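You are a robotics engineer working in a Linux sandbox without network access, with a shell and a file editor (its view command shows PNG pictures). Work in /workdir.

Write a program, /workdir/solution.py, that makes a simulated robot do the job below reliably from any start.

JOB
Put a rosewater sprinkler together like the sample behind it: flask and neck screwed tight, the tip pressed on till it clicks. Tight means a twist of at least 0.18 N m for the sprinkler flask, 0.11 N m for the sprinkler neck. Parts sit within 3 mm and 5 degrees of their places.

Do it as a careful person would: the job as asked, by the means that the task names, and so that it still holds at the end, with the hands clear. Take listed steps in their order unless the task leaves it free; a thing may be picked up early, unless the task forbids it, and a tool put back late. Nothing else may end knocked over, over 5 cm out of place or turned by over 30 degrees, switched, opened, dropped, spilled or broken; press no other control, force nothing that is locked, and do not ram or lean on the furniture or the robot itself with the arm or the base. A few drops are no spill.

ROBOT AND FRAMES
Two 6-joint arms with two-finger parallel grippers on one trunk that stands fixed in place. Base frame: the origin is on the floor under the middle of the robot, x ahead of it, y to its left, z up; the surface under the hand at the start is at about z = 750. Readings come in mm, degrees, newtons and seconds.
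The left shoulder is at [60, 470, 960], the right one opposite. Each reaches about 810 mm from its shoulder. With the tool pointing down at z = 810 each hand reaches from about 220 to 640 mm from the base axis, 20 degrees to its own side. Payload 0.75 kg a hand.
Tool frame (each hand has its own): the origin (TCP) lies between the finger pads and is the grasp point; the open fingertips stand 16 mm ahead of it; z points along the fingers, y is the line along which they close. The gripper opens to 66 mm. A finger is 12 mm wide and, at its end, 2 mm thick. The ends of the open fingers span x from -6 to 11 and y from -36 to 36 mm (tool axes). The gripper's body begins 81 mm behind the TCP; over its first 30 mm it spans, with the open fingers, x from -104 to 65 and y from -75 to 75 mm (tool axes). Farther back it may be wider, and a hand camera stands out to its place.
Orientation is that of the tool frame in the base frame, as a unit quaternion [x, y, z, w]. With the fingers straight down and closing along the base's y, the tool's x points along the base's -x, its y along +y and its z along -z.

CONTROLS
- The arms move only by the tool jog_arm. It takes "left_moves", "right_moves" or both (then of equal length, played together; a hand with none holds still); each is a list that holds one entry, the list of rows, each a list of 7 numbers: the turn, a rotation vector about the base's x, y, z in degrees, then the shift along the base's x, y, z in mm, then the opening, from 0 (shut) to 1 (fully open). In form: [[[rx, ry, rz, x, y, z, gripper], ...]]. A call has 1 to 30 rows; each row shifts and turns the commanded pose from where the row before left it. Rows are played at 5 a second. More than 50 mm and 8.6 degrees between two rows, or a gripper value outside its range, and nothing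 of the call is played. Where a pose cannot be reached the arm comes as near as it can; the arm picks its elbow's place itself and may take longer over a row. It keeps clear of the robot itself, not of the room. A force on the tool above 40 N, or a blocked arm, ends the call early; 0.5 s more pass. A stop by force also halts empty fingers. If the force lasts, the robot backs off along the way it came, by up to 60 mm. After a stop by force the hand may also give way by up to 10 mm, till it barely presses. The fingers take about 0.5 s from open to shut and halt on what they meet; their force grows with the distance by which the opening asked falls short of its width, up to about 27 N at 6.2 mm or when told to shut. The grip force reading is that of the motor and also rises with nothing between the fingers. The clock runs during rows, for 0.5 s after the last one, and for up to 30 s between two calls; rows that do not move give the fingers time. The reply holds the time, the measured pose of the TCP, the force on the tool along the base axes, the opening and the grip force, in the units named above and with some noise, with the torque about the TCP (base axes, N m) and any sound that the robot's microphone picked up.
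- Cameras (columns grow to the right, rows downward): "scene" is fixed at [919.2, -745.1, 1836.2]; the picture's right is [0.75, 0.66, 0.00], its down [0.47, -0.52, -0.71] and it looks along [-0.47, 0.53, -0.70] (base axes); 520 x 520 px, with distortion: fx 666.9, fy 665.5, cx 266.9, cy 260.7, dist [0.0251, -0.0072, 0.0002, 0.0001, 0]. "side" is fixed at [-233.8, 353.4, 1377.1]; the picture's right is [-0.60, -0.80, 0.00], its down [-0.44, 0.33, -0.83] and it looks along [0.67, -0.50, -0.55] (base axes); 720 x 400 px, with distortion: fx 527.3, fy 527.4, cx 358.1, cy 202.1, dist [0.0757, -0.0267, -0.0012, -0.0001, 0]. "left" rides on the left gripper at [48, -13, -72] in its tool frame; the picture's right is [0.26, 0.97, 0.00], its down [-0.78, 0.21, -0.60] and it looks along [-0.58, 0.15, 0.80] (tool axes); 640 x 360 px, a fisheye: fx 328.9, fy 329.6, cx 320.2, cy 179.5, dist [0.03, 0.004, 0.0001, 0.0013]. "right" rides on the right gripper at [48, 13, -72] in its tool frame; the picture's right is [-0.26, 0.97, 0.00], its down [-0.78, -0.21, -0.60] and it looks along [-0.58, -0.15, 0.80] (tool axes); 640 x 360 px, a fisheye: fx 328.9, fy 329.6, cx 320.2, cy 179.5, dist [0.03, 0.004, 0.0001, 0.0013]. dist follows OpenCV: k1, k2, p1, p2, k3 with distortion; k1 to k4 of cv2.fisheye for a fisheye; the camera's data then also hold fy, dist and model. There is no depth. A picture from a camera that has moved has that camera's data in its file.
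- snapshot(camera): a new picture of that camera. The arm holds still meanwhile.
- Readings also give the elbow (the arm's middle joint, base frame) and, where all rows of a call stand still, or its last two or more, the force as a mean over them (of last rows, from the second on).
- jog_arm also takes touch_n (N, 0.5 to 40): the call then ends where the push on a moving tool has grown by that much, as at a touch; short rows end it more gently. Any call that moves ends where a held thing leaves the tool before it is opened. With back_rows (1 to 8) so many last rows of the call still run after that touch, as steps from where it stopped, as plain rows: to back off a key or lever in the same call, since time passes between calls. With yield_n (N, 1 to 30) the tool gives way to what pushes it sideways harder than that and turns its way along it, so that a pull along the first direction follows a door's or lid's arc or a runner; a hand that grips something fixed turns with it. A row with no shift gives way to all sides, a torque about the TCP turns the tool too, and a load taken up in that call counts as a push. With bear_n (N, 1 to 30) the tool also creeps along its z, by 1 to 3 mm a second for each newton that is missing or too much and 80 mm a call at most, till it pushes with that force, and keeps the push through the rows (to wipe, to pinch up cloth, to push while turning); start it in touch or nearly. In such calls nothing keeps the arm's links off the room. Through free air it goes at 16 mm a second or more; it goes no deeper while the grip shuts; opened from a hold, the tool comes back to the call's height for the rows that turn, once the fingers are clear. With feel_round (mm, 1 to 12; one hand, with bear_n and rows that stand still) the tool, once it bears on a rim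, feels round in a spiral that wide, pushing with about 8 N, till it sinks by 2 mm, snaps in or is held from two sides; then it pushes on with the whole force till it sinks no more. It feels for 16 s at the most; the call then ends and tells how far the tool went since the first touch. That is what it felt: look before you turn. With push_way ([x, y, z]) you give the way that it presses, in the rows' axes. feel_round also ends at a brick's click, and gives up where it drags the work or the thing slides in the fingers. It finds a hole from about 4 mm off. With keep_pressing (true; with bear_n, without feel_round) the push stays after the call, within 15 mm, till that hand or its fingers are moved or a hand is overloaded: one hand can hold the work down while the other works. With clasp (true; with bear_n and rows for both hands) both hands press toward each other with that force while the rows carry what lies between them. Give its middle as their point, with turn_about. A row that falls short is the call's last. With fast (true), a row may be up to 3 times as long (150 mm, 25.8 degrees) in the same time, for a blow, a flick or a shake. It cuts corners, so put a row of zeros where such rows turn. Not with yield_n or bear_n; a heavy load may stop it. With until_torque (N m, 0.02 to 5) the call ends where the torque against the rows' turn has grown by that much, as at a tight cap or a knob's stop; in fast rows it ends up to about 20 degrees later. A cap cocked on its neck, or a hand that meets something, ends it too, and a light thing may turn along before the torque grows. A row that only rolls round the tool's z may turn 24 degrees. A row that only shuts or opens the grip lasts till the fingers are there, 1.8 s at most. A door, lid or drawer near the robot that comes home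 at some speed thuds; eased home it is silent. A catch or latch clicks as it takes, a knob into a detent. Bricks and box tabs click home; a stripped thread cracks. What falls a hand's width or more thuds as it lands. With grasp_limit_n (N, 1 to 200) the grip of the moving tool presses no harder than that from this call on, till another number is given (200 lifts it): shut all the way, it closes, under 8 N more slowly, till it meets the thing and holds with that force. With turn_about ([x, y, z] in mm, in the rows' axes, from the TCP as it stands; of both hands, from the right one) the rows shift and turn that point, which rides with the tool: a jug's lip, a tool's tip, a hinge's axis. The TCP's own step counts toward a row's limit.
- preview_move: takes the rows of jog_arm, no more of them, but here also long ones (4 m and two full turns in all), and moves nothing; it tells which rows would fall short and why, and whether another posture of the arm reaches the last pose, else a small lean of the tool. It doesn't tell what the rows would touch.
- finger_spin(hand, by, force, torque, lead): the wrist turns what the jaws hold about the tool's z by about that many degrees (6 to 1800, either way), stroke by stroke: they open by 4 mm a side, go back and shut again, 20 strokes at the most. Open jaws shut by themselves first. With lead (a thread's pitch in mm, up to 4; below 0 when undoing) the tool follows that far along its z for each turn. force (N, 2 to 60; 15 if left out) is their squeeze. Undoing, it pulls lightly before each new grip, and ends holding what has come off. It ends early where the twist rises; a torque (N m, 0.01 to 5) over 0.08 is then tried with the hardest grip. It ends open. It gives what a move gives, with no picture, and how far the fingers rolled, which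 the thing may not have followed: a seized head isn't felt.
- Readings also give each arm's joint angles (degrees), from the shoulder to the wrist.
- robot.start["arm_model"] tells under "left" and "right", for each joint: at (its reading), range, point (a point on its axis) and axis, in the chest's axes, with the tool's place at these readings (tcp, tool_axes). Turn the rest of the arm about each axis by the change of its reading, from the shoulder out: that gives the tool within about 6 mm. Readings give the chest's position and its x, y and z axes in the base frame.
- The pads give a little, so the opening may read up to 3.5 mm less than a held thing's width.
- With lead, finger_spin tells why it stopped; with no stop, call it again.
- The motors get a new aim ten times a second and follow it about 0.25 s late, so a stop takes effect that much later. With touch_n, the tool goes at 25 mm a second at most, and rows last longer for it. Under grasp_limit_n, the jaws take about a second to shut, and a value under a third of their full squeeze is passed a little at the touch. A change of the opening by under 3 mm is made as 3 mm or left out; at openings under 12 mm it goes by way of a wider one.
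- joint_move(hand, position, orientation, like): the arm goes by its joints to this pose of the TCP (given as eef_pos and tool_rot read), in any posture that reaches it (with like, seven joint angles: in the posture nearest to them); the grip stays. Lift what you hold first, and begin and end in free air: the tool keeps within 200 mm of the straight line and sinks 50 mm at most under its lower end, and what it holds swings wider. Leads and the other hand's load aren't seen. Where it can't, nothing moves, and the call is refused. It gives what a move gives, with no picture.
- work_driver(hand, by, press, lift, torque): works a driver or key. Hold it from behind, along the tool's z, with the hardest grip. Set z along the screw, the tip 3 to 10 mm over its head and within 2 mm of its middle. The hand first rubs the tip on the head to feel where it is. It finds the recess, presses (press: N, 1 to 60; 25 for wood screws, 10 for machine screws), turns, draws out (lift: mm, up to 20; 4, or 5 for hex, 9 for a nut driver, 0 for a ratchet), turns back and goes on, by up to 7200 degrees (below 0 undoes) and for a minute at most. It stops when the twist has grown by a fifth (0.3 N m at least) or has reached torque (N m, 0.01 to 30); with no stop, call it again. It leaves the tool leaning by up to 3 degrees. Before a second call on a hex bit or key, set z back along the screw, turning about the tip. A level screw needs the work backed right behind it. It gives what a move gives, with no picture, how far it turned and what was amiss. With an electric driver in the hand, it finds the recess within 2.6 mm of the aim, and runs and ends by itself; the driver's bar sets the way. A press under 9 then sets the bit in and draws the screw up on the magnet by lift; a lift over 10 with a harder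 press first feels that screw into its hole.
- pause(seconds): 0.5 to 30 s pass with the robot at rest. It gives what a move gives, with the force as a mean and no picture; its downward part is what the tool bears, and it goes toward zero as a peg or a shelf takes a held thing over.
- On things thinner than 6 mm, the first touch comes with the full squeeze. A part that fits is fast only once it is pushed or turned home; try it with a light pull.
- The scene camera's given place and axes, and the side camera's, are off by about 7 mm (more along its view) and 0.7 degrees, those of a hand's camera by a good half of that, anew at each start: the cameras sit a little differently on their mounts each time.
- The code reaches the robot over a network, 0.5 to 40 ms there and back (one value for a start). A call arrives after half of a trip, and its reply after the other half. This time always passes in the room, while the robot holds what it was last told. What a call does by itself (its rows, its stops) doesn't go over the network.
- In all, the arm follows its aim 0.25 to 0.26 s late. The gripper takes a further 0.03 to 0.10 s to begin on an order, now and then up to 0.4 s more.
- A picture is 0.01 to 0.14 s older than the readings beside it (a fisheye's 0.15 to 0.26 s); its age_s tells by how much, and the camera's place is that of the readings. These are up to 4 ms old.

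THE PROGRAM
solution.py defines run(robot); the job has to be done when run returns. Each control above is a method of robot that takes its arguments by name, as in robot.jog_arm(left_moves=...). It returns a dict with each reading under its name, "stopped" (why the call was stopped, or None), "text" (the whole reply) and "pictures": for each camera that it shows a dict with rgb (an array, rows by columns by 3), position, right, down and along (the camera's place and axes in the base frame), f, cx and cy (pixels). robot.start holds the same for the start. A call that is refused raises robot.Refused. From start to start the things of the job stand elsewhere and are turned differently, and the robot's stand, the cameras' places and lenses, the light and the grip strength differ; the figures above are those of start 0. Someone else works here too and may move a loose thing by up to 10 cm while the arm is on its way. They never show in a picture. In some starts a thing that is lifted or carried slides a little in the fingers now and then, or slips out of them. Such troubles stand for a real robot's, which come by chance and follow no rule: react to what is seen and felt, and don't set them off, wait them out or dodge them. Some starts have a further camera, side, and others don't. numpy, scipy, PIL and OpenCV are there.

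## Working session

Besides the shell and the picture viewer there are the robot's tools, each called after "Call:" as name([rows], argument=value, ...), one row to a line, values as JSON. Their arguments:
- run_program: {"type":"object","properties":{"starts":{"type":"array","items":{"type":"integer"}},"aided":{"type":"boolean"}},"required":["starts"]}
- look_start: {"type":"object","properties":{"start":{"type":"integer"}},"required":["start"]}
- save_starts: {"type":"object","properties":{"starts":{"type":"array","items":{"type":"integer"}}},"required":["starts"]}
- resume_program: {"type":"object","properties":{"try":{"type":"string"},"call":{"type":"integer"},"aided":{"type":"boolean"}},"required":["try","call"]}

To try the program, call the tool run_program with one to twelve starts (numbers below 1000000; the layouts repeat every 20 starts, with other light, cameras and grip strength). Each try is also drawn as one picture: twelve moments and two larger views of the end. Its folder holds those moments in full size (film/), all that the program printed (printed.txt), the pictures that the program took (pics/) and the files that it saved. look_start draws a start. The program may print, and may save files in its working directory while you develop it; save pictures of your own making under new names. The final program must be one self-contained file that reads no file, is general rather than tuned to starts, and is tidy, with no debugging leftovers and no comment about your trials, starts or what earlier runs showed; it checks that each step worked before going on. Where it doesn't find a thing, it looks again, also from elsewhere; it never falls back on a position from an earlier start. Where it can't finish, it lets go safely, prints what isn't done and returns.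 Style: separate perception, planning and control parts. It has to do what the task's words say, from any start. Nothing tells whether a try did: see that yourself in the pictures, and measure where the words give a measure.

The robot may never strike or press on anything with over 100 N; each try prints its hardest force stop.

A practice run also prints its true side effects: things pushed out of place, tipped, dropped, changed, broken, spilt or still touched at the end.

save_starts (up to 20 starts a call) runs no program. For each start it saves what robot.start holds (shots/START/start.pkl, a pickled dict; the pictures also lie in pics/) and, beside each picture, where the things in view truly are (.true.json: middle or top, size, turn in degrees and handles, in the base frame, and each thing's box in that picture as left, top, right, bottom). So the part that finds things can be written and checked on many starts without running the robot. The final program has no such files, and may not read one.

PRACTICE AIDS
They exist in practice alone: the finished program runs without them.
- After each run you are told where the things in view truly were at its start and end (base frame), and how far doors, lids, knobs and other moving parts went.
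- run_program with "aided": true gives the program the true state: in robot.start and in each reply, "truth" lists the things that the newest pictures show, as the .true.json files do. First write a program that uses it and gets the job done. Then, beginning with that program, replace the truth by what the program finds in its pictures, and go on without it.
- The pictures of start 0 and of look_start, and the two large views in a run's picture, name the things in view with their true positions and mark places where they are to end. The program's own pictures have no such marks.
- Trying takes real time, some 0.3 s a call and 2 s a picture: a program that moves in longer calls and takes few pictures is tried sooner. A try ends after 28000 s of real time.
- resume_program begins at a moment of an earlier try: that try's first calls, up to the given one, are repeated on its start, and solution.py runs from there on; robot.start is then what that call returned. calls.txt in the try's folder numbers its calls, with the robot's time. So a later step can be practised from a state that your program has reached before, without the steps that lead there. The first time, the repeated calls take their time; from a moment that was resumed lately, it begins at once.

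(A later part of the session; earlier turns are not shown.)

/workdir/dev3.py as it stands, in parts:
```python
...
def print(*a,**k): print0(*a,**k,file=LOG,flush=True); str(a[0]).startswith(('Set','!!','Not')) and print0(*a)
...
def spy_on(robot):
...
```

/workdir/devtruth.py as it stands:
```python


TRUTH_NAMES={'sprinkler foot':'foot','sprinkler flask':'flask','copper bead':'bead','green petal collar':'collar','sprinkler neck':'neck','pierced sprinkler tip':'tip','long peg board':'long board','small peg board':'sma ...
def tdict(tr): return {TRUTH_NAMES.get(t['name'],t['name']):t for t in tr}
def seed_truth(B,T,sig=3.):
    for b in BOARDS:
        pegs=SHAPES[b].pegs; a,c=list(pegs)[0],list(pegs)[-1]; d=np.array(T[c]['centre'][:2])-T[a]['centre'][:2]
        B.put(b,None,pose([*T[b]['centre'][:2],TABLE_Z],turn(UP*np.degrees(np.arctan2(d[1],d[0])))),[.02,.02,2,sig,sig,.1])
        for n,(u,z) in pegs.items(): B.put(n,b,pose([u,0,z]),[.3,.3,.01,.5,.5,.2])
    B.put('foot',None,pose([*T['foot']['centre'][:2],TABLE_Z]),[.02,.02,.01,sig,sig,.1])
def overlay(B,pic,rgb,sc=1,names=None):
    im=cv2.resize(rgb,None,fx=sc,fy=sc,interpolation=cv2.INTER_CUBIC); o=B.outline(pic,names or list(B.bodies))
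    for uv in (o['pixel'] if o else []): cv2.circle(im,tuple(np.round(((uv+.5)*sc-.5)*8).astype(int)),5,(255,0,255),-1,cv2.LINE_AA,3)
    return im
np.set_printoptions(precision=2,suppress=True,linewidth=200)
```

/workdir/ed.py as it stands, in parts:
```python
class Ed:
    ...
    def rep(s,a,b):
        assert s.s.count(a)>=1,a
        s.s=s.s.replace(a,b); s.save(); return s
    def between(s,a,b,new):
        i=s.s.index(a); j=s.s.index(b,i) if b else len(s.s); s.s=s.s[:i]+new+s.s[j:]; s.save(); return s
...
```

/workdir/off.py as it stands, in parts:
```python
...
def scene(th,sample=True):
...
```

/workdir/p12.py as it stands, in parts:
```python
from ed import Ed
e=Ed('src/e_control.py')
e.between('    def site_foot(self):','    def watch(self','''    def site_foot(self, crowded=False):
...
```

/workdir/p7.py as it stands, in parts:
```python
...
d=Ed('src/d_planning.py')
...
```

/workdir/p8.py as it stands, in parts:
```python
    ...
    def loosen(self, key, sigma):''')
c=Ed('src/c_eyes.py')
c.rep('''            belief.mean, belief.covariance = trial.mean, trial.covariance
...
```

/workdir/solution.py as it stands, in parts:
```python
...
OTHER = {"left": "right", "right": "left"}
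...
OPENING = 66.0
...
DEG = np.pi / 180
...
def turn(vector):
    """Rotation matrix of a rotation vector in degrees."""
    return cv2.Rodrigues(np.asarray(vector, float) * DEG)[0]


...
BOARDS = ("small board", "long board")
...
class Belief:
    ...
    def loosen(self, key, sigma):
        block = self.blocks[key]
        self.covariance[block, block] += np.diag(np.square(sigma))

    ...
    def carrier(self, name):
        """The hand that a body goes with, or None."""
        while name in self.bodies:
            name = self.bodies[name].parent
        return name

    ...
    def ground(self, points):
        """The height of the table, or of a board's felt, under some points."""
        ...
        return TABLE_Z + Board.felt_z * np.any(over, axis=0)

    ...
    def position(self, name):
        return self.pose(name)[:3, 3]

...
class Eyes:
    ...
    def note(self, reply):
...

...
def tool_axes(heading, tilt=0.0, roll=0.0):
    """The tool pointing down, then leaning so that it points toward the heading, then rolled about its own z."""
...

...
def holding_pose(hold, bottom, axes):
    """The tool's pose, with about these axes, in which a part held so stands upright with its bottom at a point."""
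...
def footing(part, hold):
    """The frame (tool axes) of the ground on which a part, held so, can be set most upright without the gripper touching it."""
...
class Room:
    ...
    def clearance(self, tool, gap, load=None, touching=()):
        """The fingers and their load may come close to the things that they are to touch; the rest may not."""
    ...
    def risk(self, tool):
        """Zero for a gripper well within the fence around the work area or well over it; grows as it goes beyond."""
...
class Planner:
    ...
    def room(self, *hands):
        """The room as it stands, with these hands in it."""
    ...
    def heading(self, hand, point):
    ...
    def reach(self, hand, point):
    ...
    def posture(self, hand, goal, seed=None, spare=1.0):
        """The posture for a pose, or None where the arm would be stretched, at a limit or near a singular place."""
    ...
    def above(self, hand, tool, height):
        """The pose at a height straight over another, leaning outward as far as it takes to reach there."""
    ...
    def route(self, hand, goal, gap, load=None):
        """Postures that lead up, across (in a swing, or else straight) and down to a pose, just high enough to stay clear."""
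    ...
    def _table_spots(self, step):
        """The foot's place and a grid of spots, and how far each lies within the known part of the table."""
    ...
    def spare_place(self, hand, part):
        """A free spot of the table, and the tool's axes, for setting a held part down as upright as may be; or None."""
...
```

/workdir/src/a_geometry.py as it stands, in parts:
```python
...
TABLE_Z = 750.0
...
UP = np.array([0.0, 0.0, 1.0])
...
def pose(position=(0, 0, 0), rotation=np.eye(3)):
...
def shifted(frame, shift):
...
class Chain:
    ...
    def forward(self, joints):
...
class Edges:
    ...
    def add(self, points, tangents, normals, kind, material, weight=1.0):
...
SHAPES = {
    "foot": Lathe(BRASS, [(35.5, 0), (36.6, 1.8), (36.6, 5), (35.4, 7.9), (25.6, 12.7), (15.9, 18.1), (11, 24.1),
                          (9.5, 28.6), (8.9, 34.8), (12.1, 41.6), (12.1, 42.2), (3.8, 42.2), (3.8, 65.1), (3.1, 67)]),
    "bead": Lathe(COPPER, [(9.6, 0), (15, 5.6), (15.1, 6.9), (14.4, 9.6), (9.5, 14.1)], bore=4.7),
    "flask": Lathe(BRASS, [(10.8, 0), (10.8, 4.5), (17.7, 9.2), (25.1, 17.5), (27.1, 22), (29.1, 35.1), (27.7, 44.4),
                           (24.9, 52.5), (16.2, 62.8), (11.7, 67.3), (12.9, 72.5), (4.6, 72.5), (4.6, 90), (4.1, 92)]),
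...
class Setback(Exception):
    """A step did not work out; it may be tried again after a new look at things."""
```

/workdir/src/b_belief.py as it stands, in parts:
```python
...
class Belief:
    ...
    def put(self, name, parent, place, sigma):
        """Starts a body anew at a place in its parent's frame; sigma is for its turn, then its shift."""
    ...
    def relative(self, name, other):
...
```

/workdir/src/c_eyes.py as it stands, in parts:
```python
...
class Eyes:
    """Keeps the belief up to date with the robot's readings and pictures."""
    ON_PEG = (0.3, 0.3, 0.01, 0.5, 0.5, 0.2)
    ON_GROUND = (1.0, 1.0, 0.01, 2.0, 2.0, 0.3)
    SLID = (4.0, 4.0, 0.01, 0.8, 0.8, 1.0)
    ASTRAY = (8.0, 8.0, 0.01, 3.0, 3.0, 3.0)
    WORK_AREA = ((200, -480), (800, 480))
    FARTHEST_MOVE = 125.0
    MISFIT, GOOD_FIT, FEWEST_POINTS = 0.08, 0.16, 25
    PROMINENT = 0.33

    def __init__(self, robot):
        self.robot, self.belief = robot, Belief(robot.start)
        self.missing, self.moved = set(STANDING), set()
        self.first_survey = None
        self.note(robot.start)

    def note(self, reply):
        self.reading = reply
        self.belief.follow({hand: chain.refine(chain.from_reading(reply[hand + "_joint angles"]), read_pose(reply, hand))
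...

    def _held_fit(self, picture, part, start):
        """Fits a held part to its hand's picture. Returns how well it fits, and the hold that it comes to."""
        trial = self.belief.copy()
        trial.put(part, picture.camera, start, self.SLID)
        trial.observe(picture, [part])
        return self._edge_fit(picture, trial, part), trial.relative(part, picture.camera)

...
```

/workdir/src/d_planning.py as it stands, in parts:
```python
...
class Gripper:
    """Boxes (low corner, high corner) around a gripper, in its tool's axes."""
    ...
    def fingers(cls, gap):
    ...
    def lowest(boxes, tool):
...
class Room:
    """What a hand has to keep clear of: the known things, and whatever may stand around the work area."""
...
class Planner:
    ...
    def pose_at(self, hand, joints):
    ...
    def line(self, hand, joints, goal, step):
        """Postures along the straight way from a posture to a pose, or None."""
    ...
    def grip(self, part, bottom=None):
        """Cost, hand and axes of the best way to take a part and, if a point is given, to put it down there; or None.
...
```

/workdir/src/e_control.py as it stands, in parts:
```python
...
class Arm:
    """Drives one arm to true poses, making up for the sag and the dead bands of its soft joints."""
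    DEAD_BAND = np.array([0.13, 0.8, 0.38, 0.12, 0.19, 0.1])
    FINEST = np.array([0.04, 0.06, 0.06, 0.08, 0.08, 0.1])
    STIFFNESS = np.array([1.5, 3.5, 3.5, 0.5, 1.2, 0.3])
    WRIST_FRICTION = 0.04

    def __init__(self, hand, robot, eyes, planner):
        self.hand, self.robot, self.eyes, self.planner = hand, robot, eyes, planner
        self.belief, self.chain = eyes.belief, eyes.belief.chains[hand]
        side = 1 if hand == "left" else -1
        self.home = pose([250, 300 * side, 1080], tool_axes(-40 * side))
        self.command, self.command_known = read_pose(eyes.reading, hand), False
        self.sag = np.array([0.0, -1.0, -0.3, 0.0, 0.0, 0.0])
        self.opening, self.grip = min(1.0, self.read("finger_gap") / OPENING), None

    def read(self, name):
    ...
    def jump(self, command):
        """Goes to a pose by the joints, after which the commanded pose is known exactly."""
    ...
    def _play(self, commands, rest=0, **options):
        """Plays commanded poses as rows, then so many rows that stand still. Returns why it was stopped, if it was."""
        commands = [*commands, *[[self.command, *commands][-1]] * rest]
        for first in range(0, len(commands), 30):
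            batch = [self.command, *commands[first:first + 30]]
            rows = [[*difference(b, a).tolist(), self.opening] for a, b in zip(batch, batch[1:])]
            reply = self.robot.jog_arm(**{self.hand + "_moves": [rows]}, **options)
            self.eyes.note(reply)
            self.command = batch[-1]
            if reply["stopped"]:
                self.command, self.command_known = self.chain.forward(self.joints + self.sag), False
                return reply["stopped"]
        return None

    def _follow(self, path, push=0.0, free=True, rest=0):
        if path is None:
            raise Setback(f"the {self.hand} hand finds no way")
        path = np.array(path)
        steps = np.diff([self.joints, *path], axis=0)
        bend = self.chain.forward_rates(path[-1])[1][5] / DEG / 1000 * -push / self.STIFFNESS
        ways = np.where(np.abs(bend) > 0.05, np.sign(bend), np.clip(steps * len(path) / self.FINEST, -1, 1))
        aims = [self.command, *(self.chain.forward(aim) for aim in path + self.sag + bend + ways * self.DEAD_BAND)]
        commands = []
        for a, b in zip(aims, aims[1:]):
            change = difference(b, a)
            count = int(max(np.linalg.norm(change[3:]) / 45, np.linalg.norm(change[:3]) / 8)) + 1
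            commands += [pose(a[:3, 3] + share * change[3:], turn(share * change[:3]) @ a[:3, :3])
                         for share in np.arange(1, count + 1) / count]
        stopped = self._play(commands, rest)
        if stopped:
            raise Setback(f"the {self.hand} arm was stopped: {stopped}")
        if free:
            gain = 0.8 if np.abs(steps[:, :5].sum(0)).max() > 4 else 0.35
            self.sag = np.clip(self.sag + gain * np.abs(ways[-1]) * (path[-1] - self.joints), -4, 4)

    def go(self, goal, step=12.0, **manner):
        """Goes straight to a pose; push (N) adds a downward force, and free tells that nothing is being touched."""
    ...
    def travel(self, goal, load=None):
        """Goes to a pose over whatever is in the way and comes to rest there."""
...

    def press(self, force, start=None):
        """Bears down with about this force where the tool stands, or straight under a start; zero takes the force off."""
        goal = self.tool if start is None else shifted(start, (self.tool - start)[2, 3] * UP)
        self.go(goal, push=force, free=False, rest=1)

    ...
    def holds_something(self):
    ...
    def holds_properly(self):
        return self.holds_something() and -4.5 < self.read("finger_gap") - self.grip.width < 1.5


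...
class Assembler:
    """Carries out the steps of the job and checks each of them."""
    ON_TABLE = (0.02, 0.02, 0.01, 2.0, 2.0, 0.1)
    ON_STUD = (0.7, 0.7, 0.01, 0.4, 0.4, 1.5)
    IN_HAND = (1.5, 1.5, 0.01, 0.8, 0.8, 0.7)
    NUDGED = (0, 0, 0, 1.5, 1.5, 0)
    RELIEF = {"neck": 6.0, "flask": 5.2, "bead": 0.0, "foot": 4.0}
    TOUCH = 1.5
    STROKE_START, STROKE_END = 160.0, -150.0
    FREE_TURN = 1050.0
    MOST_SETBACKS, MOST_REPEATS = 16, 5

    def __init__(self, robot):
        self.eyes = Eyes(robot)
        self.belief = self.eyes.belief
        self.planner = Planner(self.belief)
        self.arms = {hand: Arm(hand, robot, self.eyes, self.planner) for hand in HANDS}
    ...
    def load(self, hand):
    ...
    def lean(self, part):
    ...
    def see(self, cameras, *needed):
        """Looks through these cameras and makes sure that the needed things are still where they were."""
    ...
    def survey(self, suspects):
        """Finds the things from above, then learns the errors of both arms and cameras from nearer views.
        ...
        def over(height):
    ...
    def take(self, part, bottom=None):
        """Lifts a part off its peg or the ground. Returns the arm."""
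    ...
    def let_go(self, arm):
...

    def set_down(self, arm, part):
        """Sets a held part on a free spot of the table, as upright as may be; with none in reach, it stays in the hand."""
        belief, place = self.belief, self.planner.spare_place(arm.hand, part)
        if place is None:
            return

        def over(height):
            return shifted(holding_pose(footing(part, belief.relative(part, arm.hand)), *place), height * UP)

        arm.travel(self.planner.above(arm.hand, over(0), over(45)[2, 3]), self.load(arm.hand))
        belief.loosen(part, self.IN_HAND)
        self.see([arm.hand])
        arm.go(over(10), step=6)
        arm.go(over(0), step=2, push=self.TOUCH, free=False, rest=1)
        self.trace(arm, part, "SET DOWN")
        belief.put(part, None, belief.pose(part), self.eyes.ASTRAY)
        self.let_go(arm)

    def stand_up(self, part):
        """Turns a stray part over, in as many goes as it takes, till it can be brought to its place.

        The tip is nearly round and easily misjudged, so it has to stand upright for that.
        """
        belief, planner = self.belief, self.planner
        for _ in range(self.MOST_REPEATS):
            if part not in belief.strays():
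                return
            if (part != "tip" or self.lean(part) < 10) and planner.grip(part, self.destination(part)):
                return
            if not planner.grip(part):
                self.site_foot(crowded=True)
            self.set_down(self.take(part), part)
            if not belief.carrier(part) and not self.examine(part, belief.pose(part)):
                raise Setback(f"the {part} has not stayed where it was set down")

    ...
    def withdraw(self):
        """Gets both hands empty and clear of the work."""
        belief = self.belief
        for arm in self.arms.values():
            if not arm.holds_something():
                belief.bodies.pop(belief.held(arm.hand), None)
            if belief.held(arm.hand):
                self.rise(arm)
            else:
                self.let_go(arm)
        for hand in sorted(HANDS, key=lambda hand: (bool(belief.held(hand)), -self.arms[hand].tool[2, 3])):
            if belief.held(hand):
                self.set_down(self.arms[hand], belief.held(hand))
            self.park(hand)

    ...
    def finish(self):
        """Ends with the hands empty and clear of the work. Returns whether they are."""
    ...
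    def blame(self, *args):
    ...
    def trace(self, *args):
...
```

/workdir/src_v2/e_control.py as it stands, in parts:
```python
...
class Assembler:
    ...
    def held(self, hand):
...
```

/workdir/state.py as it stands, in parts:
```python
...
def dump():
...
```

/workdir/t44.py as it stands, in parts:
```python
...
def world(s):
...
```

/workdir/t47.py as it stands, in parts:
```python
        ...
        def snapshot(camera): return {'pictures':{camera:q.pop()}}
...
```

View /workdir/runs/066_start71/film.png

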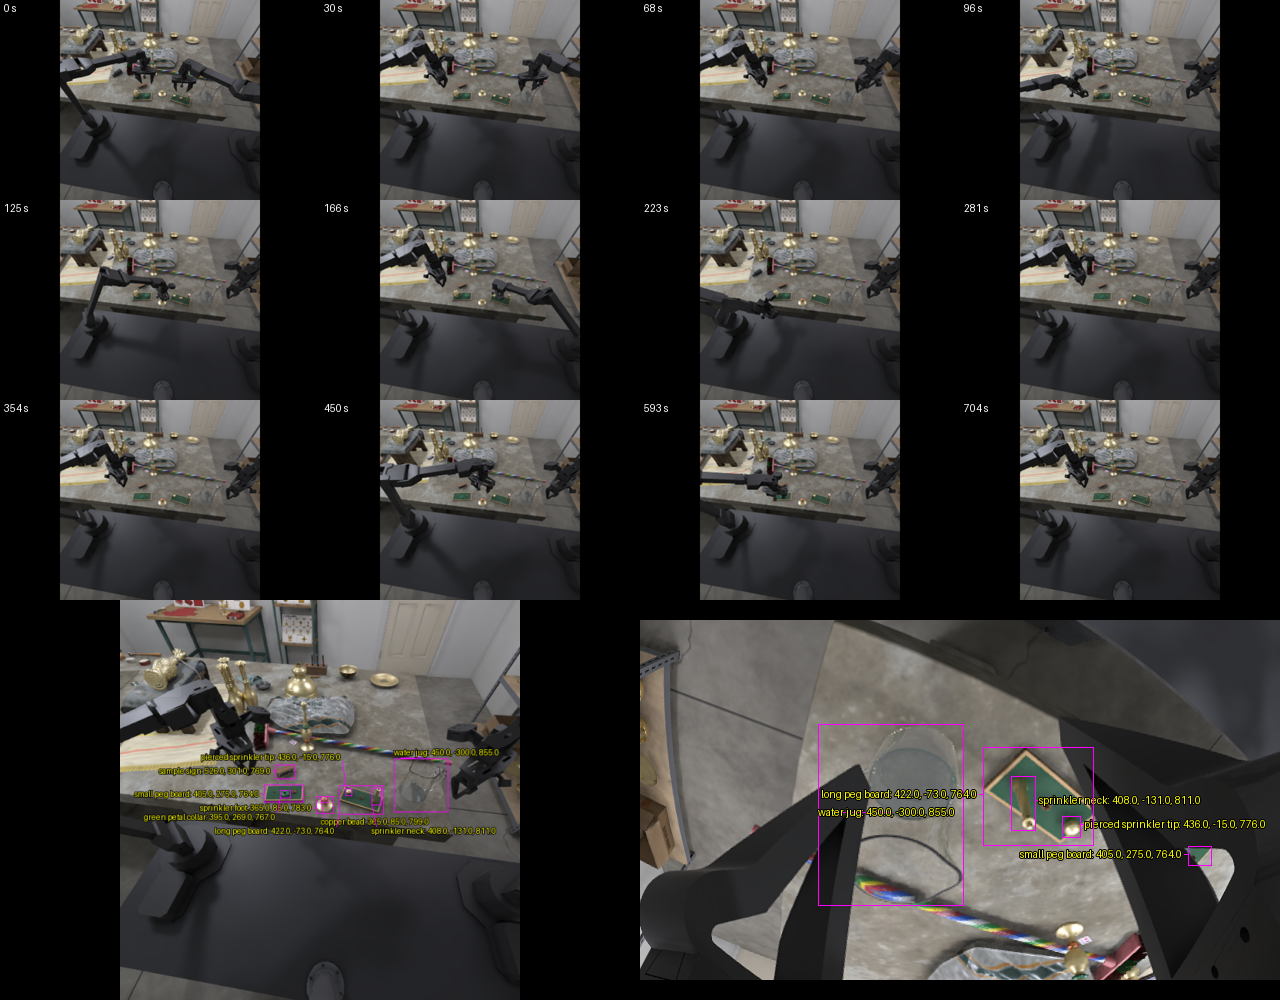

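```bash
cd /workdir && rm -rf src_v8 && cp -r src src_v8 && cat ed.py && python - <<'EOF'
from ed import Ed
e=Ed('src/e_control.py')
e.rep('''    WRIST_FRICTION = 0.04
''','''    WRIST_FRICTION = 0.04
    LARGEST_MISS, TOUCHING_LAG = 3.0, 7.0
''')
e.rep('''                self.command, self.command_known = self.chain.forward(self.joints + self.sag), False
                return reply["stopped"]''','''                self.command, self.command_known = self.chain.forward(self.joints + self.sag), False
                return reply["stopped"]''')
e.rep('''        stopped = self._play(commands, rest)
        if stopped:
            raise Setback(f"the {self.hand} arm was stopped: {stopped}")
        if free:
            gain = 0.8 if np.abs(steps[:, :5].sum(0)).max() > 4 else 0.35
            self.sag = np.clip(self.sag + gain * np.abs(ways[-1]) * (path[-1] - self.joints), -4, 4)
''','''        stopped = self._play(commands, rest)
        miss = (path[-1] - self.joints) * free
        if stopped or (self.command_known and np.abs(miss[:3]).max() > self.LARGEST_MISS):
            self.grip = None
            raise Setback(f"the {self.hand} arm was stopped: {stopped or 'something holds it back'}")
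        gain = 0.8 if np.abs(steps[:, :5].sum(0)).max() > 4 else 0.35
        self.sag = np.clip(self.sag + gain * np.abs(ways[-1]) * miss, -4, 4)
''')
e.rep('''    def press(self, force, start=None):''','''    def sink(self, goal):
        """Goes toward a pose below, a little at a time, until it no longer follows because it has touched down."""
        path = self.planner.line(self.hand, self.joints, goal, 2.0) or []
        for first in range(0, len(path), 2):
            stretch = path[first:first + 2]
            self._follow(stretch, free=False, rest=1)
            if (self.tool - self.planner.pose_at(self.hand, stretch[-1]))[2, 3] > self.TOUCHING_LAG:
                return

    def press(self, force, start=None):''')
e.rep('''        return self.holds_something() and -4.5 < self.read("finger_gap") - self.grip.width < 1.5
''','''        """Whether the fingers hold a part as they took it, with no mishap since."""
        return self.holds_something() and self.grip is not None and -4.5 < self.read("finger_gap") - self.grip.width < 1.5
''')
e.rep('''        arm.go(over(10), step=6)
        arm.go(over(0), step=2, push=self.TOUCH, free=False, rest=1)
        self.trace(arm, part, "SET DOWN")
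        belief.put(part, None, belief.pose(part), self.eyes.ASTRAY)
''','''        if arm.holds_properly():
            arm.go(over(10), step=6)
            arm.go(over(0), step=2, push=self.TOUCH, free=False, rest=1)
        else:
            arm.sink(over(TABLE_Z - 10 - Gripper.lowest(Gripper.fingers(0), over(0))))
        self.trace(arm, part, "SET DOWN")
        belief.put(part, None, shifted(belief.pose(part), (over(0) - arm.tool)[2, 3] * UP), self.eyes.ASTRAY)
''')
e.rep('''                belief.bodies.pop(belief.held(arm.hand), None)
            if belief.held(arm.hand):
''','''                belief.bodies.pop(belief.held(arm.hand), None)
            elif belief.held(arm.hand) and not arm.holds_properly():
                self.eyes.hold_from_gap(arm.hand)
            if belief.held(arm.hand):
''')
e=Ed('src/c_eyes.py')
e.rep('''    def _held_fit(self, picture, part, start):''','''    def hold_from_gap(self, hand):
        """A part that was caught as it slipped hangs, at the lowest, by its highest place that is as wide as the fingers' gap."""
        belief, part = self.belief, self.belief.held(hand)
        shape, axes = SHAPES[part], belief.relative(part, hand)[:3, :3]
        height = max(z for r, z in shape.profile if r >= min(self.reading[hand + "_finger_gap"] / 2, shape.radius))
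        belief.put(part, hand, pose(self.PAD - height * axes[:, 2], axes), self.SLID)

    def _held_fit(self, picture, part, start):''')
e.rep('''    PROMINENT = 0.33
''','''    PROMINENT = 0.33
    PAD = np.array([0.0, 0.0, 6.0])
''')
EOF
diff -r src_v8 src | head -120; cat mk.sh
```

```text
class Ed:
    def __init__(s,p): s.p='/workdir/'+p; s.s=open(s.p).read()
    def rep(s,a,b):
        assert s.s.count(a)>=1,a
        s.s=s.s.replace(a,b); s.save(); return s
    def between(s,a,b,new):
        i=s.s.index(a); j=s.s.index(b,i) if b else len(s.s); s.s=s.s[:i]+new+s.s[j:]; s.save(); return s
    def save(s): open(s.p,'w').write(s.s)
diff -r src_v8/c_eyes.py src/c_eyes.py
79a80
>     PAD = np.array([0.0, 0.0, 6.0])
216a218,224
> 
>     def hold_from_gap(self, hand):
>         """A part that was caught as it slipped hangs, at the lowest, by its highest place that is as wide as the fingers' gap."""
>         belief, part = self.belief, self.belief.held(hand)
>         shape, axes = SHAPES[part], belief.relative(part, hand)[:3, :3]
>         height = max(z for r, z in shape.profile if r >= min(self.reading[hand + "_finger_gap"] / 2, shape.radius))
>         belief.put(part, hand, pose(self.PAD - height * axes[:, 2], axes), self.SLID)
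diff -r src_v8/e_control.py src/e_control.py
10a11
>     LARGEST_MISS, TOUCHING_LAG = 3.0, 7.0
77,81c78,83
<         if stopped:
<             raise Setback(f"the {self.hand} arm was stopped: {stopped}")
<         if free:
<             gain = 0.8 if np.abs(steps[:, :5].sum(0)).max() > 4 else 0.35
<             self.sag = np.clip(self.sag + gain * np.abs(ways[-1]) * (path[-1] - self.joints), -4, 4)
---
>         miss = (path[-1] - self.joints) * free
>         if stopped or (self.command_known and np.abs(miss[:3]).max() > self.LARGEST_MISS):
>             self.grip = None
>             raise Setback(f"the {self.hand} arm was stopped: {stopped or 'something holds it back'}")
>         gain = 0.8 if np.abs(steps[:, :5].sum(0)).max() > 4 else 0.35
>         self.sag = np.clip(self.sag + gain * np.abs(ways[-1]) * miss, -4, 4)
99a102,110
>     def sink(self, goal):
>         """Goes toward a pose below, a little at a time, until it no longer follows because it has touched down."""
>         path = self.planner.line(self.hand, self.joints, goal, 2.0) or []
>         for first in range(0, len(path), 2):
>             stretch = path[first:first + 2]
>             self._follow(stretch, free=False, rest=1)
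>             if (self.tool - self.planner.pose_at(self.hand, stretch[-1]))[2, 3] > self.TOUCHING_LAG:
>                 return
> 
131c142,143
<         return self.holds_something() and -4.5 < self.read("finger_gap") - self.grip.width < 1.5
---
>         """Whether the fingers hold a part as they took it, with no mishap since."""
>         return self.holds_something() and self.grip is not None and -4.5 < self.read("finger_gap") - self.grip.width < 1.5
336,337c348,352
<         arm.go(over(10), step=6)
<         arm.go(over(0), step=2, push=self.TOUCH, free=False, rest=1)
---
>         if arm.holds_properly():
>             arm.go(over(10), step=6)
>             arm.go(over(0), step=2, push=self.TOUCH, free=False, rest=1)
>         else:
>             arm.sink(over(TABLE_Z - 10 - Gripper.lowest(Gripper.fingers(0), over(0))))
339c354
<         belief.put(part, None, belief.pose(part), self.eyes.ASTRAY)
---
>         belief.put(part, None, shifted(belief.pose(part), (over(0) - arm.tool)[2, 3] * UP), self.eyes.ASTRAY)
587a603,604
>             elif belief.held(arm.hand) and not arm.holds_properly():
>                 self.eyes.hold_from_gap(arm.hand)
#!/bin/bash
cat "$@" > /workdir/solution.py
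```

```bash
cd /workdir && python - <<'EOF'
from ed import Ed
e=Ed('src/e_control.py')
e.between('    def sink(self, goal):','    def press(self, force, start=None):','')
e.rep("    LARGEST_MISS, TOUCHING_LAG = 3.0, 7.0\n","    LARGEST_MISS = 3.0\n")
e.rep("    TOUCH = 1.5\n","    TOUCH, TOUCHING_LAG = 1.5, 7.0\n")
e.between('    def set_down(self, arm, part):','    def stand_up(self, part):','''    def set_down(self, arm, part):
        """Sets a held part on a free spot of the table, as upright as may be; with none in reach, it stays in the hand.

        Where it is not sure how the part hangs, the hand sinks until it no longer follows its aim.
        """
        belief, place = self.belief, self.planner.spare_place(arm.hand, part)
        if place is None:
            return

        def over(height):
            landing = holding_pose(footing(part, belief.relative(part, arm.hand)), *place)
            return self.planner.above(arm.hand, landing, landing[2, 3] + height)

        arm.travel(over(45), self.load(arm.hand))
        belief.loosen(part, self.IN_HAND)
        self.see([arm.hand])
        if arm.holds_properly():
            arm.go(over(10), step=6)
            arm.go(over(0), step=2, push=self.TOUCH, free=False, rest=1)
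        else:
            for height in range(40, -100, -4):
                arm.go(over(height), step=2, free=False, rest=1)
                self.trace(arm, part, "lag %.1f at %d" % ((arm.tool - over(height))[2, 3], height))
                if (arm.tool - over(height))[2, 3] > self.TOUCHING_LAG:
                    break
        self.trace(arm, part, "SET DOWN")
        belief.put(part, None, shifted(belief.pose(part), (over(0) - arm.tool)[2, 3] * UP), self.eyes.ASTRAY)
        self.let_go(arm)

''')
EOF
cat >> dev3.py <<'EOF'
MISS=[]
_f0=Arm._follow
def _fl(s,path,push=0.,free=True,rest=0):
    k=s.command_known
    try: _f0(s,path,push,free,rest)
    finally:
        if free and path is not None: MISS.append((*np.abs(np.array(path[-1])-s.joints)[:5],*np.abs(s.sag)[:5],k))
Arm._follow=_fl
def miss_stats(): M=np.array(MISS); k=M[:,-1]>0; return 'miss %s unknown %s sag %s'%(M[k,:5].max(0).round(1),M[~k,:3].max(0,initial=0).round(1),M[:,5:10].max(0).round(1))
EOF
cat > e28.py <<'EOF'
def run(robot):
    """lets go of the flask for a moment while it is carried at some height and speed, to see how far it rolls"""
    R=spy_on(robot); A=R.A=Assembler(R); t=time.time(); rng=np.random.default_rng(int(abs(robot.start['left_eef_pos'][0])*10)); B=A.belief; P=A.planner
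    for arm in A.arms.values(): arm.jump(arm.home)
    fails=0; n=0; k0=int(rng.integers(len(COND)))
    while n<NDROP and fails<3:
        try:
            if n or fails: A.withdraw()
            A.survey([]); A.stand_up('flask')
            arm=A.arms[B.carrier('flask')] if B.carrier('flask') else A.take('flask')
            if A.lean('flask')>12: raise Setback('not upright')
            h,v=COND[(k0+n)%len(COND)]
            spots,inside=P._table_spots(10.); room=P.room(OTHER[arm.hand]); load=A.load(arm.hand); hold=B.relative('flask',arm.hand)
            ok=spots[(inside>25)&(P.reach(arm.hand,spots)<560)&(P.reach(arm.hand,spots)>300)]
            for _ in range(400):
                b=ok[rng.integers(len(ok))]; d=turn(UP*rng.uniform(0,360))[:,0]
                if abs(d[0])>.6: continue
                ax=tool_axes(P.heading(arm.hand,b),np.arctan2(-hold[0,2],-hold[2,2])/DEG)
                T=[holding_pose(hold,b+d*u+h*UP,ax) for u in (-70,-35,0,35,60)]
                if all(room.clearance(x,58,load,('flask',))>12 and room.risk(x)<2 and P.posture(arm.hand,x) is not None for x in T) and P.route(arm.hand,shifted(T[0],max(0,30-h)*UP),58,load) and min(np.linalg.norm((B.position(q)-b)[:2]) for q in B.bodies if q not in (*BOARDS,'flask'))>65: break
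            else: raise Setback('no segment')
            arm.travel(shifted(T[0],max(0,30-h)*UP),load); arm.go(T[0],step=5,rest=2)
            step=d*v/5; m=int(70/(v/5)); g=(arm.read('finger_gap')+7)/OPENING
            rows=[[0,0,0,*step,0.]]*m+[[0,0,0,*step,min(g,1.)]]+[[0,0,0,*step,0.]]*2
            z0=B.position('flask')[2]-B.ground(b)
            r=R.jog_arm(**{arm.hand+'_moves':[rows]}); A.eyes.note(r)
            if r['stopped']: arm.command,arm.command_known=arm.chain.forward(arm.joints+arm.sag),False
            else: arm.command=shifted(arm.command,step*len(rows))
            arm.grip=None; A.eyes.note(R.pause(seconds=5)); R.T.pop('flask',None)
            for c in (arm.hand,'scene'):
                if 'flask' not in R.T: R.snapshot(camera=c)
            f=R.T.get('flask'); n+=1; fails=0
            print('!! DROP h%d(%d) v%d gap %.0f'%(h,z0,v,arm.read('finger_gap')),f and ((np.array(f['centre'])-b)[:2].round().tolist(),f['centre'][2],f['tilt']),'at',b[:2].round().tolist(),'edge %.0f'%P.table_edge)
            R.T.setdefault('flask',dict(centre=[0,0,0],tilt=0,yaw=0,foot_top_z=[0,0]))
        except Exception as e:
            fails+=1; print('Setback',str(e)[:90]); A.blame(e)
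            if 'not found' in str(e): break
    try: A.finish()
    except Exception: pass
    print('!!',miss_stats(),'%.0fs'%(time.time()-t)); pickle.dump(R.log,open('log.pkl','wb'))
COND=[(75,110),(46,50),(20,50),(46,110)]; NDROP=6
EOF
./mkdev.sh e28.py; python -c "import ast;ast.parse(open('/workdir/solution.py').read())"
```

```text
(no output)
```

Call:
run_program(starts=[0,1,3], aided=true)

```text
start 0: the program ran to its end; ended at 2333 s after 745 calls; force stops 0; side effects: none; picture: runs/068_start0/film.png
truly, at the start (base frame, mm): sprinkler foot middle [413.0, 57.0, 783.0], turned 80.0 degrees; copper bead middle [344.0, -173.0, 777.0], turned 89.0 degrees; green petal collar middle [376.0, 181.0, 775.0], turned 82.0 degrees; sprinkler flask middle [388.0, 270.0, 808.0], turned 82.0 degrees; sprinkler neck middle [343.0, -233.0, 811.0], turned 89.0 degrees; pierced sprinkler tip middle [344.0, -113.0, 776.0], turned 89.0 degrees; long peg board middle [344.0, -173.0, 764.0], turned -91.0 degrees; sample sign middle [511.0, 54.0, 769.0], turned -65.0 degrees; water jug middle [400.0, -400.0, 855.0], turned -70.0 degrees; small peg board middle [382.0, 226.0, 764.0], turned -98.0 degrees; sample sprinkler middle [674.0, 107.0, 879.0], turned 65.0 degrees
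truly, at the end (base frame, mm): sprinkler foot middle [413.0, 57.0, 783.0], turned 80.0 degrees; copper bead middle [344.0, -174.0, 777.0], turned 89.0 degrees; green petal collar middle [376.0, 181.0, 775.0], turned 82.0 degrees; sprinkler flask middle [295.0, 126.0, 776.0], turned -29.0 degrees; sprinkler neck middle [342.0, -234.0, 811.0], turned 90.0 degrees; pierced sprinkler tip middle [345.0, -114.0, 776.0], turned 89.0 degrees; water jug middle [400.0, -400.0, 855.0], turned -70.0 degrees; small peg board middle [382.0, 226.0, 764.0], turned -98.0 degrees; long peg board middle [344.0, -174.0, 764.0], turned -91.0 degrees
!! DROP h46(47) v110 gap 0 ([-19.0, -4.0], 796.0, 0) at [318.0, 85.0] edge 258
!! examine flask ([295.0, 83.0, 796.0], 0, None) T [299.0, 81.0, 796.0] 0 4pics #89
!! DROP h75(74) v110 gap 0 ([-58.0, 70.0], 776.0, 108) at [318.0, 125.0] edge 258
!! examine flask ([256.0, 198.0, 776.0], 108, None) T [260.0, 195.0, 776.0] 108 4pics #148
!! examine flask ([302.0, 82.0, 780.0], 82, None) T [305.0, 80.0, 780.0] 82 4pics #183
Setback not upright
!! examine flask ([298.0, 99.0, 796.0], 0, None) T [301.0, 98.0, 796.0] 0 4pics #248
!! DROP h46(44) v50 gap 0 ([121.0, -86.0], 776.0, 108) at [308.0, 35.0] edge 258
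!! examine flask ([427.0, -51.0, 775.0], 108, None) T [429.0, -51.0, 776.0] 108 3pics #307
Setback not upright
!! examine flask ([305.0, 135.0, 775.0], 108, None) T [307.0, 134.0, 776.0] 108 4pics #374
!! examine flask ([302.0, 119.0, 780.0], 82, None) T [304.0, 119.0, 780.0] 82 4pics #408
Setback not upright
!! examine flask ([297.0, 5.0, 796.0], 0, None) T [300.0, 4.0, 796.0] 0 4pics #474
!! DROP h20(19) v50 gap 56 ([19.0, -20.0], 797.0, 24) at [308.0, 123.0] edge 258
!! examine flask ([329.0, -59.0, 777.0], 103, None) T [332.0, -59.0, 777.0] 103 4pics #549
Setback not upright
!! examine flask ([302.0, 131.0, 776.0], 108, None) T [304.0, 130.0, 776.0] 108 4pics #616
!! examine flask ([309.0, 129.0, 774.0], 115, None) T [310.0, 129.0, 775.0] 108 4pics #653
Setback not upright
!! examine flask ([326.0, 13.0, 775.0], 108, None) T [327.0, 12.0, 776.0] 108 4pics #717
Setback not upright
!! miss [0.7 1.5 1.4 2.6 2.1] unknown [0. 0. 0.] sag [0.7 1.7 1.7 3.  1.5] 1556s

start 1: the program ran to its end; ended at 473 s after 178 calls; force stops 0; side effects: sp bulb on the floor; picture: runs/068_start1/film.png
truly, at the start (base frame, mm): sprinkler foot middle [459.0, 1.0, 783.0], turned 78.0 degrees; copper bead middle [362.0, -175.0, 777.0], turned 117.0 degrees; green petal collar middle [389.0, 184.0, 775.0], turned 70.0 degrees; sprinkler flask middle [420.0, 269.0, 808.0], turned 70.0 degrees; sprinkler neck middle [389.0, -228.0, 811.0], turned 117.0 degrees; pierced sprinkler tip middle [335.0, -121.0, 776.0], turned 117.0 degrees; long peg board middle [362.0, -175.0, 764.0], turned -63.0 degrees; small peg board middle [404.0, 227.0, 764.0], turned -110.0 degrees; water jug middle [400.0, -400.0, 855.0], turned -70.0 degrees; sample sprinkler middle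 [629.0, 205.0, 879.0], turned 91.0 degrees; sample sign middle [582.0, 54.0, 769.0], turned -120.0 degrees
truly, at the end (base frame, mm): sprinkler foot middle [459.0, 1.0, 783.0], turned 78.0 degrees; copper bead middle [362.0, -175.0, 777.0], turned 117.0 degrees; green petal collar middle [388.0, 185.0, 775.0], turned 71.0 degrees; sprinkler flask middle [476.0, 52.0, 30.0], turned -96.0 degrees; sprinkler neck middle [389.0, -228.0, 811.0], turned 117.0 degrees; pierced sprinkler tip middle [335.0, -121.0, 776.0], turned 117.0 degrees; water jug middle [400.0, -400.0, 855.0], turned -70.0 degrees; long peg board middle [362.0, -175.0, 764.0], turned -63.0 degrees; small peg board middle [402.0, 228.0, 764.0], turned -109.0 degrees
!! DROP h20(19) v50 gap 56 ([5.0, 26.0], 796.0, 1) at [326.0, 84.0] edge 256
!! slid flask [-5.4  0.2  6.5] 2deg #60
!! examine flask ([326.0, 68.0, 796.0], 0, None) T [330.0, 68.0, 796.0] 0 4pics #119
!! DROP h46(45) v110 gap 0 ([180.0, -142.0], 30.0, 85) at [296.0, 194.0] edge 256
Setback the flask is not found
!! miss [0.3 1.5 0.8 0.9 0.8] unknown [0. 0. 0.] sag [0.4 1.3 0.9 0.9 0.7] 275s

start 3: the program ran to its end; ended at 1050 s after 357 calls; force stops 0; side effects: sp bulb is still touched; picture: runs/068_start3/film.png
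truly, at the start (base frame, mm): sprinkler foot middle [429.0, -29.0, 783.0], turned 103.0 degrees; copper bead middle [374.0, -192.0, 777.0], turned 96.0 degrees; green petal collar middle [332.0, 81.0, 775.0], turned 83.0 degrees; sprinkler flask middle [343.0, 171.0, 808.0], turned 83.0 degrees; sprinkler neck middle [380.0, -251.0, 811.0], turned 96.0 degrees; pierced sprinkler tip middle [368.0, -132.0, 776.0], turned 96.0 degrees; water jug middle [400.0, -450.0, 855.0], turned -70.0 degrees; small peg board middle [338.0, 126.0, 764.0], turned -97.0 degrees; long peg board middle [374.0, -192.0, 764.0], turned -84.0 degrees; sample sign middle [556.0, 58.0, 769.0], turned -68.0 degrees; sample sprinkler middle [654.0, 84.0, 879.0], turned 120.0 degrees
truly, at the end (base frame, mm): sprinkler foot middle [429.0, -29.0, 783.0], turned 103.0 degrees; copper bead middle [375.0, -192.0, 777.0], turned 96.0 degrees; green petal collar middle [332.0, 83.0, 775.0], turned 84.0 degrees; sprinkler flask middle [111.0, -63.0, 165.0], turned -139.0 degrees; sprinkler neck middle [381.0, -252.0, 811.0], turned 96.0 degrees; pierced sprinkler tip middle [369.0, -132.0, 776.0], turned 96.0 degrees; water jug middle [400.0, -450.0, 855.0], turned -70.0 degrees; long peg board middle [375.0, -192.0, 764.0], turned -84.0 degrees; small peg board middle [337.0, 127.0, 764.0], turned -96.0 degrees
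!! DROP h46(47) v50 gap 0 ([3.0, 9.0], 796.0, 0) at [299.0, -3.0] edge 259
!! examine flask ([301.0, 2.0, 796.0], 0, None) T [302.0, 6.0, 796.0] 0 4pics #86
Setback no segment
!! examine flask ([311.0, -36.0, 796.0], 0, None) T [313.0, -31.0, 796.0] 0 4pics #152
!! DROP h20(20) v50 gap 56 ([6.0, 23.0], 797.0, 9) at [299.0, -153.0] edge 259
!! slid flask [ 8.8 -0.2 12.6] 7deg #177
!! examine flask ([300.0, -37.0, 796.0], 0, None) T [303.0, -32.0, 796.0] 0 4pics #235
!! DROP h46(46) v110 gap 0 ([2.0, -6.0], 796.0, 0) at [309.0, -83.0] edge 259
!! examine flask ([307.0, -95.0, 796.0], 0, None) T [311.0, -89.0, 796.0] 0 4pics #298
!! DROP h75(74) v110 gap 0 ([-228.0, 10.0], 165.0, 107) at [339.0, -73.0] edge 259
!! examine flask False T [111.0, -63.0, 165.0] 107 1pics #351
Setback the flask is not found
!! miss [0.5 1.4 1.  0.7 0.9] unknown [0. 0. 0.] sag [0.7 1.3 1.5 0.9 1.1] 660s
```

```bash
cd /workdir && export OMP_NUM_THREADS=1 && python - <<'EOF'
import glob,re,numpy as np
seen=set()
for f in sorted(glob.glob('runs/0[3-6]*/dev.txt')):
    sec=''
    for l in open(f):
        if l.startswith('=='): sec=l.strip()
        m=re.search(r'MOVED #(\d+) (foot|long board|small board|sample|sign|jug) \[(.*?)\] \[(.*?)\]',l)
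        if m:
            a,b=(np.array(eval(m[k])) for k in (3,4)); d=np.linalg.norm(a-b)
            key=(f.split('start')[1].split('/')[0],m[2])
            if d>25 and 'move_foot' not in sec and key not in seen: seen.add(key); print(f[5:-8],m[2],(b-a)[:2],sec[:50])
EOF
ls shots | tr '\n' ' '; python - <<'EOF'
import json,glob
f=sorted(glob.glob('/workdir/shots/0/pics/*scene.true.json'))[0]
for t in (lambda j: j if isinstance(j,list) else j['things'])(json.load(open(f))):
    if 'sign' in t['name'] or 'jug' in t['name']: print(t)
EOF
```

```text
037_start7 foot [38. 90.] == survey #2
056_start2 foot [72. 13.] == put_on right bead #131
0 1 10 11 12 13 14 15 16 17 18 19 2 3 4 40 41 42 43 44 45 46 47 48 49 5 50 51 52 53 54 55 56 57 58 59 6 7 70 71 8 9 {'name': 'sample sign', 'centre': [511.0, 54.0, 769.0], 'size': [84.0, 26.0, 38.0], 'yaw': -65.0, 'tilt': 0, 'foot_top_z': [750.0, 788.0], 'box': [366, 319, 387, 363]}
{'name': 'water jug', 'centre': [400.0, -400.0, 855.0], 'size': [175.0, 119.0, 210.0], 'yaw': -70.0, 'tilt': 0, 'foot_top_z': [750.0, 960.0], 'handles': [[428.0, -475.0, 884.0]], 'box': [139, 356, 215, 482]}
```

```bash
cd /workdir && export OMP_NUM_THREADS=1 && cat t45.py | head -30; cat devlib.py | head -30; grep -n "def line" -A14 src/d_planning.py | head -5
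```

```text
# offline: simulate standing up a dropped tip beside the nearly whole sprinkler
from t44 import *
import time,sys
part=sys.argv[1]; rng=np.random.default_rng(int(sys.argv[2]))
FAC={'tip':[(0,27),(66,71),(76,88),(101,120),(140,150),(158,169),(179.9,181)],'flask':[(0,15),(34,45),(66,80),(93,100),(108,181)],'neck':[(0,17),(93,181)]}[part]
def lay(spot,axis):
    l=angle_between(axis,UP); l=next(a for a,b in FAC if l<b); ax=turn(UP*bearing(axis))@turn([0,l,0])@UP
    B.put(part,None,shifted(resting(SHAPES[part],ax),[*spot[:2],B.ground(spot)]),A.ON_TABLE)
for s in range(20):
    A,B,P,T=world(s); w=P.slide()
    if w and np.linalg.norm(w[-1]-B.position('foot'))>10: B.put('foot',None,pose(w[-1]),A.ON_TABLE)
    for q in list(PARTS)[1:list(PARTS).index(part)]: A.seat(q,PARTS[q].home)
    while 1:
        spot=B.position('foot')+np.r_[rng.normal(0,float(sys.argv[3]) if len(sys.argv)>3 else 110,2),0]; spot[2]=TABLE_Z; g=B.ground(spot+circle(1,1)[0]*(16 if part=='tip' else 45))
        if spot[0]>P.table_edge+10 and np.linalg.norm(spot-B.position('foot'))>(48 if part=='tip' else 85) and np.ptp(g)==0: break
    l0=rng.choice([66,76,101,158,179.9] if part=='tip' else [93,108]); lay(spot,turn(UP*rng.uniform(0,360))@turn([0,l0,0])@UP); out=[]; t=time.time()
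    for go in range(6):
        d=P.grip(part,A.destination(part))
        if d and (part!='tip' or A.lean(part)<10 or go==5): out.append('DONE %.1f'%d[0] if go<5 else 'direct'); break
        g=P.grip(part)
        if not g:
            w=P.slide()
            if w and np.linalg.norm(w[-1]-B.position('foot'))>10: B.put('foot',None,pose(w[-1]),A.ON_TABLE); out.append('slide')
            g=P.grip(part)
            if not g: out.append('NOGRIP'); break
        _,hand,axes=g; tool=P.grasp(PARTS[part].carry,part,axes); home=B.joints[hand]; B.joints[hand]=P.posture(hand,tool); B.hand_over(part,hand,A.IN_HAND)
        pl=P.spare_place(hand,part)
        if pl is None: out.append('NOSPOT'); break
        hold=B.relative(part,hand); goal=holding_pose(footing(part,hold),*pl); f=goal@hold
        out.append('%s h%d r%.1f>%d (%d,%d) r%.1f'%(hand[0],angle_between(hold[:3,2],-UP),P.room().risk(tool),angle_between(f[:3,2],UP),*pl[0][:2],P.room().risk(goal))); B.joints[hand]=home; lay(pl[0],f[:3,2])
import numpy as np, pickle, os, time
from scipy.spatial.transform import Rotation as Rot
np.set_printoptions(precision=2,suppress=True,linewidth=200)
DOWN=np.diag([-1.,1.,-1.])
def rot(axis,deg): return Rot.from_rotvec(np.radians(deg)*np.eye(3)['xyz'.index(axis)]).as_matrix()
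def rv(M): return np.degrees(Rot.from_matrix(M).as_rotvec())
class Dev:
    def __init__(s,robot):
        s.r=robot; s.last=robot.start; s.log=[('start',{},robot.start)]
        s.cmd={h:s.pose(h) for h in ('left','right')}; s.g={h:min(1.,robot.start[h+'_finger_gap']/66) for h in ('left','right')}
    def pose(s,h): return np.array(s.last[h+'_eef_pos'],float),Rot.from_quat(s.last[h+'_tool_rot']).as_matrix()
    def call(s,name,**k):
        r=getattr(s.r,name)(**k); s.log.append((name,k,r))
        if 'left_eef_pos' in r: s.last=r
        return r
    def rows(s,h,p,R,g=None,step=40,astep=8,frm=None):
        p0,R0=frm or s.cmd[h]; d=np.array(p)-p0; w=rv(R@R0.T)
        n=int(max(1,np.ceil(np.linalg.norm(d)/step),np.ceil(np.linalg.norm(w)/astep)))
        if g is not None: s.g[h]=g
        s.cmd[h]=(np.array(p,float),R)
        return [[*map(float,w/n),*map(float,d/n),float(s.g[h])] for _ in range(n)]
    def go(s,h,p,R,g=None,step=40,astep=8,tail=0,frm=None,**k):
        rows=s.rows(h,p,R,g,step,astep,frm)+[[0,0,0,0,0,0,float(s.g[h])]]*tail
        while rows:
            r=s.call('jog_arm',**{h+'_moves':[rows[:30]]},**k); rows=rows[30:]
            if r['stopped']: break
        return r
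    def show(s,h,tag=''):
        p,R=s.pose(h); c,C=s.cmd[h]; L=s.last
        print(tag,h,'t',L['clock'],'pos',p,'err',p-c,'rot',rv(R@C.T),'F',L[h+'_force'],'T',L[h+'_torque'],'gap',L[h+'_finger_gap'],L[h+'_finger_force'],'stop',L['stopped'])
171:    def line(self, hand, joints, goal, step):
172-        """Postures along the straight way from a posture to a pose, or None."""
173-        start = self.pose_at(hand, joints)
174-        change = difference(goal, start)
175-        count = int(max(np.linalg.norm(change[3:]) / step, np.linalg.norm(change[:3]) / 5)) + 1
```

```bash
cd /workdir && export OMP_NUM_THREADS=1 && cat t44.py | head -20 && cat > t52.py <<'EOF'
from t44 import *
for s in range(20):
    A,B,P,T=world(s); out=[]
    for n in ('sign','jug'):
        if n not in T: continue
        t=T[n]; h=np.array(t['size'][:2])/2; R=turn(UP*t['yaw'])[:2,:2]
        pts=np.array([[u,v] for u in np.linspace(-1,1,9) for v in (-1,0,1)])*h@R.T+t['centre'][:2]
        out.append('%s hull %.0f fence %.0f'%(n,-max(cv2.pointPolygonTest(P.area,(float(x),float(y)),True) for x,y in pts),((pts@Room.FENCE_WAYS-P.room().fence).max(1)).min()+68))
    print(s,out,'edge %.0f'%P.table_edge,'flask',B.position('flask')[:2].round(),'collar',B.position('collar')[:2].round(),'foot',B.position('foot')[:2].round())
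EOF
python t52.py
```

```text
from off2 import *
import tools
exec(open('devtruth.py').read())
def world(s):
    class R:
        start=tools.load(s)
        class Refused(Exception): pass
    A=Assembler(R); B=A.belief; T=tdict(tools.truth(s).values()); seed_truth(B,T)
    if 'sample' in T: B.put('sample',None,pose([*T['sample']['centre'][:2],TABLE_Z]),[.02,.02,.01,2,2,.1])
    P=A.planner; P.mark_area(); P.table_edge=P.area[:,0].min()-45
    for h,a in A.arms.items(): B.joints[h]=P.posture(h,a.home,spare=0)
    return A,B,P,T
if __name__=='__main__':
  for s in range(20):
    A,B,P,T=world(s); w=P.slide(); out=[]; room=P.room()
    if w and np.linalg.norm(w[-1]-B.position('foot'))>10:
        g=P.grip('foot',w[-1]); out.append('foot %.1f'%room.risk(P.grasp(PARTS['foot'].carry,'foot',g[2]))); B.put('foot',None,pose(w[-1]),A.ON_TABLE)
    for part in list(PARTS)[1:]:
        g=P.grip(part,A.destination(part)); room=P.room(); t=P.grasp(PARTS[part].carry,part,g[2]); out.append('%s %.1f t%d'%(part,room.risk(t),angle_between(t[:3,2],-UP))); A.seat(part,PARTS[part].home)
    def beyond(n,r): return 'n/a' if n not in T else '%.0f'%((np.array(T[n]['centre'][:2])@Room.FENCE_WAYS-room.fence).max()-r+68)
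0 ['sign hull 33 fence 32', 'jug hull 51 fence 51'] edge 253 flask [388. 271.] collar [376. 181.] foot [413.  57.]
1 ['sign hull 56 fence 54', 'jug hull 43 fence 43'] edge 236 flask [419. 269.] collar [389. 185.] foot [459.   1.]
2 ['sign hull 24 fence 18', 'jug hull 49 fence 49'] edge 243 flask [428. 288.] collar [406. 200.] foot [459.  79.]
3 ['sign hull 95 fence 89', 'jug hull 70 fence 69'] edge 238 flask [343. 171.] collar [333.  81.] foot [429. -29.]
4 ['sign hull 16 fence 12', 'jug hull 59 fence 59'] edge 230 flask [432. 221.] collar [382. 145.] foot [462. -33.]
5 ['sign hull 24 fence 19', 'jug hull 78 fence 78'] edge 331 flask [458. 203.] collar [454. 113.] foot [413.  -7.]
6 ['sign hull 86 fence 85', 'jug hull 38 fence 35'] edge 227 flask [384. 309.] collar [332. 237.] foot [417. 101.]
7 ['sign hull 73 fence 73', 'jug hull 101 fence 97'] edge 217 flask [312. 282.] collar [324. 192.] foot [410.  49.]
8 ['sign hull 61 fence 60', 'jug hull 72 fence 72'] edge 347 flask [440. 192.] collar [446. 102.] foot [569.   9.]
9 ['sign hull 53 fence 44', 'jug hull 49 fence 48'] edge 297 flask [389. 360.] collar [391. 270.] foot [402. 141.]
10 ['sign hull 101 fence 101', 'jug hull 46 fence 43'] edge 263 flask [362. 209.] collar [388. 123.] foot [452.   0.]
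11 ['sign hull 44 fence 38', 'jug hull 41 fence 41'] edge 301 flask [397. 320.] collar [411. 232.] foot [465. 100.]
12 ['sign hull 79 fence 77', 'jug hull 34 fence 33'] edge 233 flask [326. 222.] collar [330. 132.] foot [447. 109.]
13 ['sign hull 33 fence 32', 'jug hull 26 fence 26'] edge 238 flask [339. 361.] collar [371. 277.] foot [365. 139.]
14 ['sign hull 51 fence 48', 'jug hull 75 fence 74'] edge 327 flask [458. 142.] collar [430.  56.] foot [513. -65.]
15 ['sign hull 82 fence 81', 'jug hull 72 fence 71'] edge 259 flask [355. 330.] collar [371. 242.] foot [445. 125.]
16 ['sign hull 35 fence 35', 'jug hull 72 fence 72'] edge 302 flask [431. 290.] collar [447. 202.] foot [458.  61.]
17 ['sign hull 141 fence 140', 'jug hull 41 fence 41'] edge 273 flask [365. 230.] collar [369. 140.] foot [497.  49.]
18 ['sign hull 72 fence 71', 'jug hull 40 fence 40'] edge 264 flask [419. 161.] collar [417.  71.] foot [428. -50.]
19 ['sign hull 46 fence 44', 'jug hull 47 fence 47'] edge 238 flask [426. 261.] collar [440. 173.] foot [457.  54.]
```

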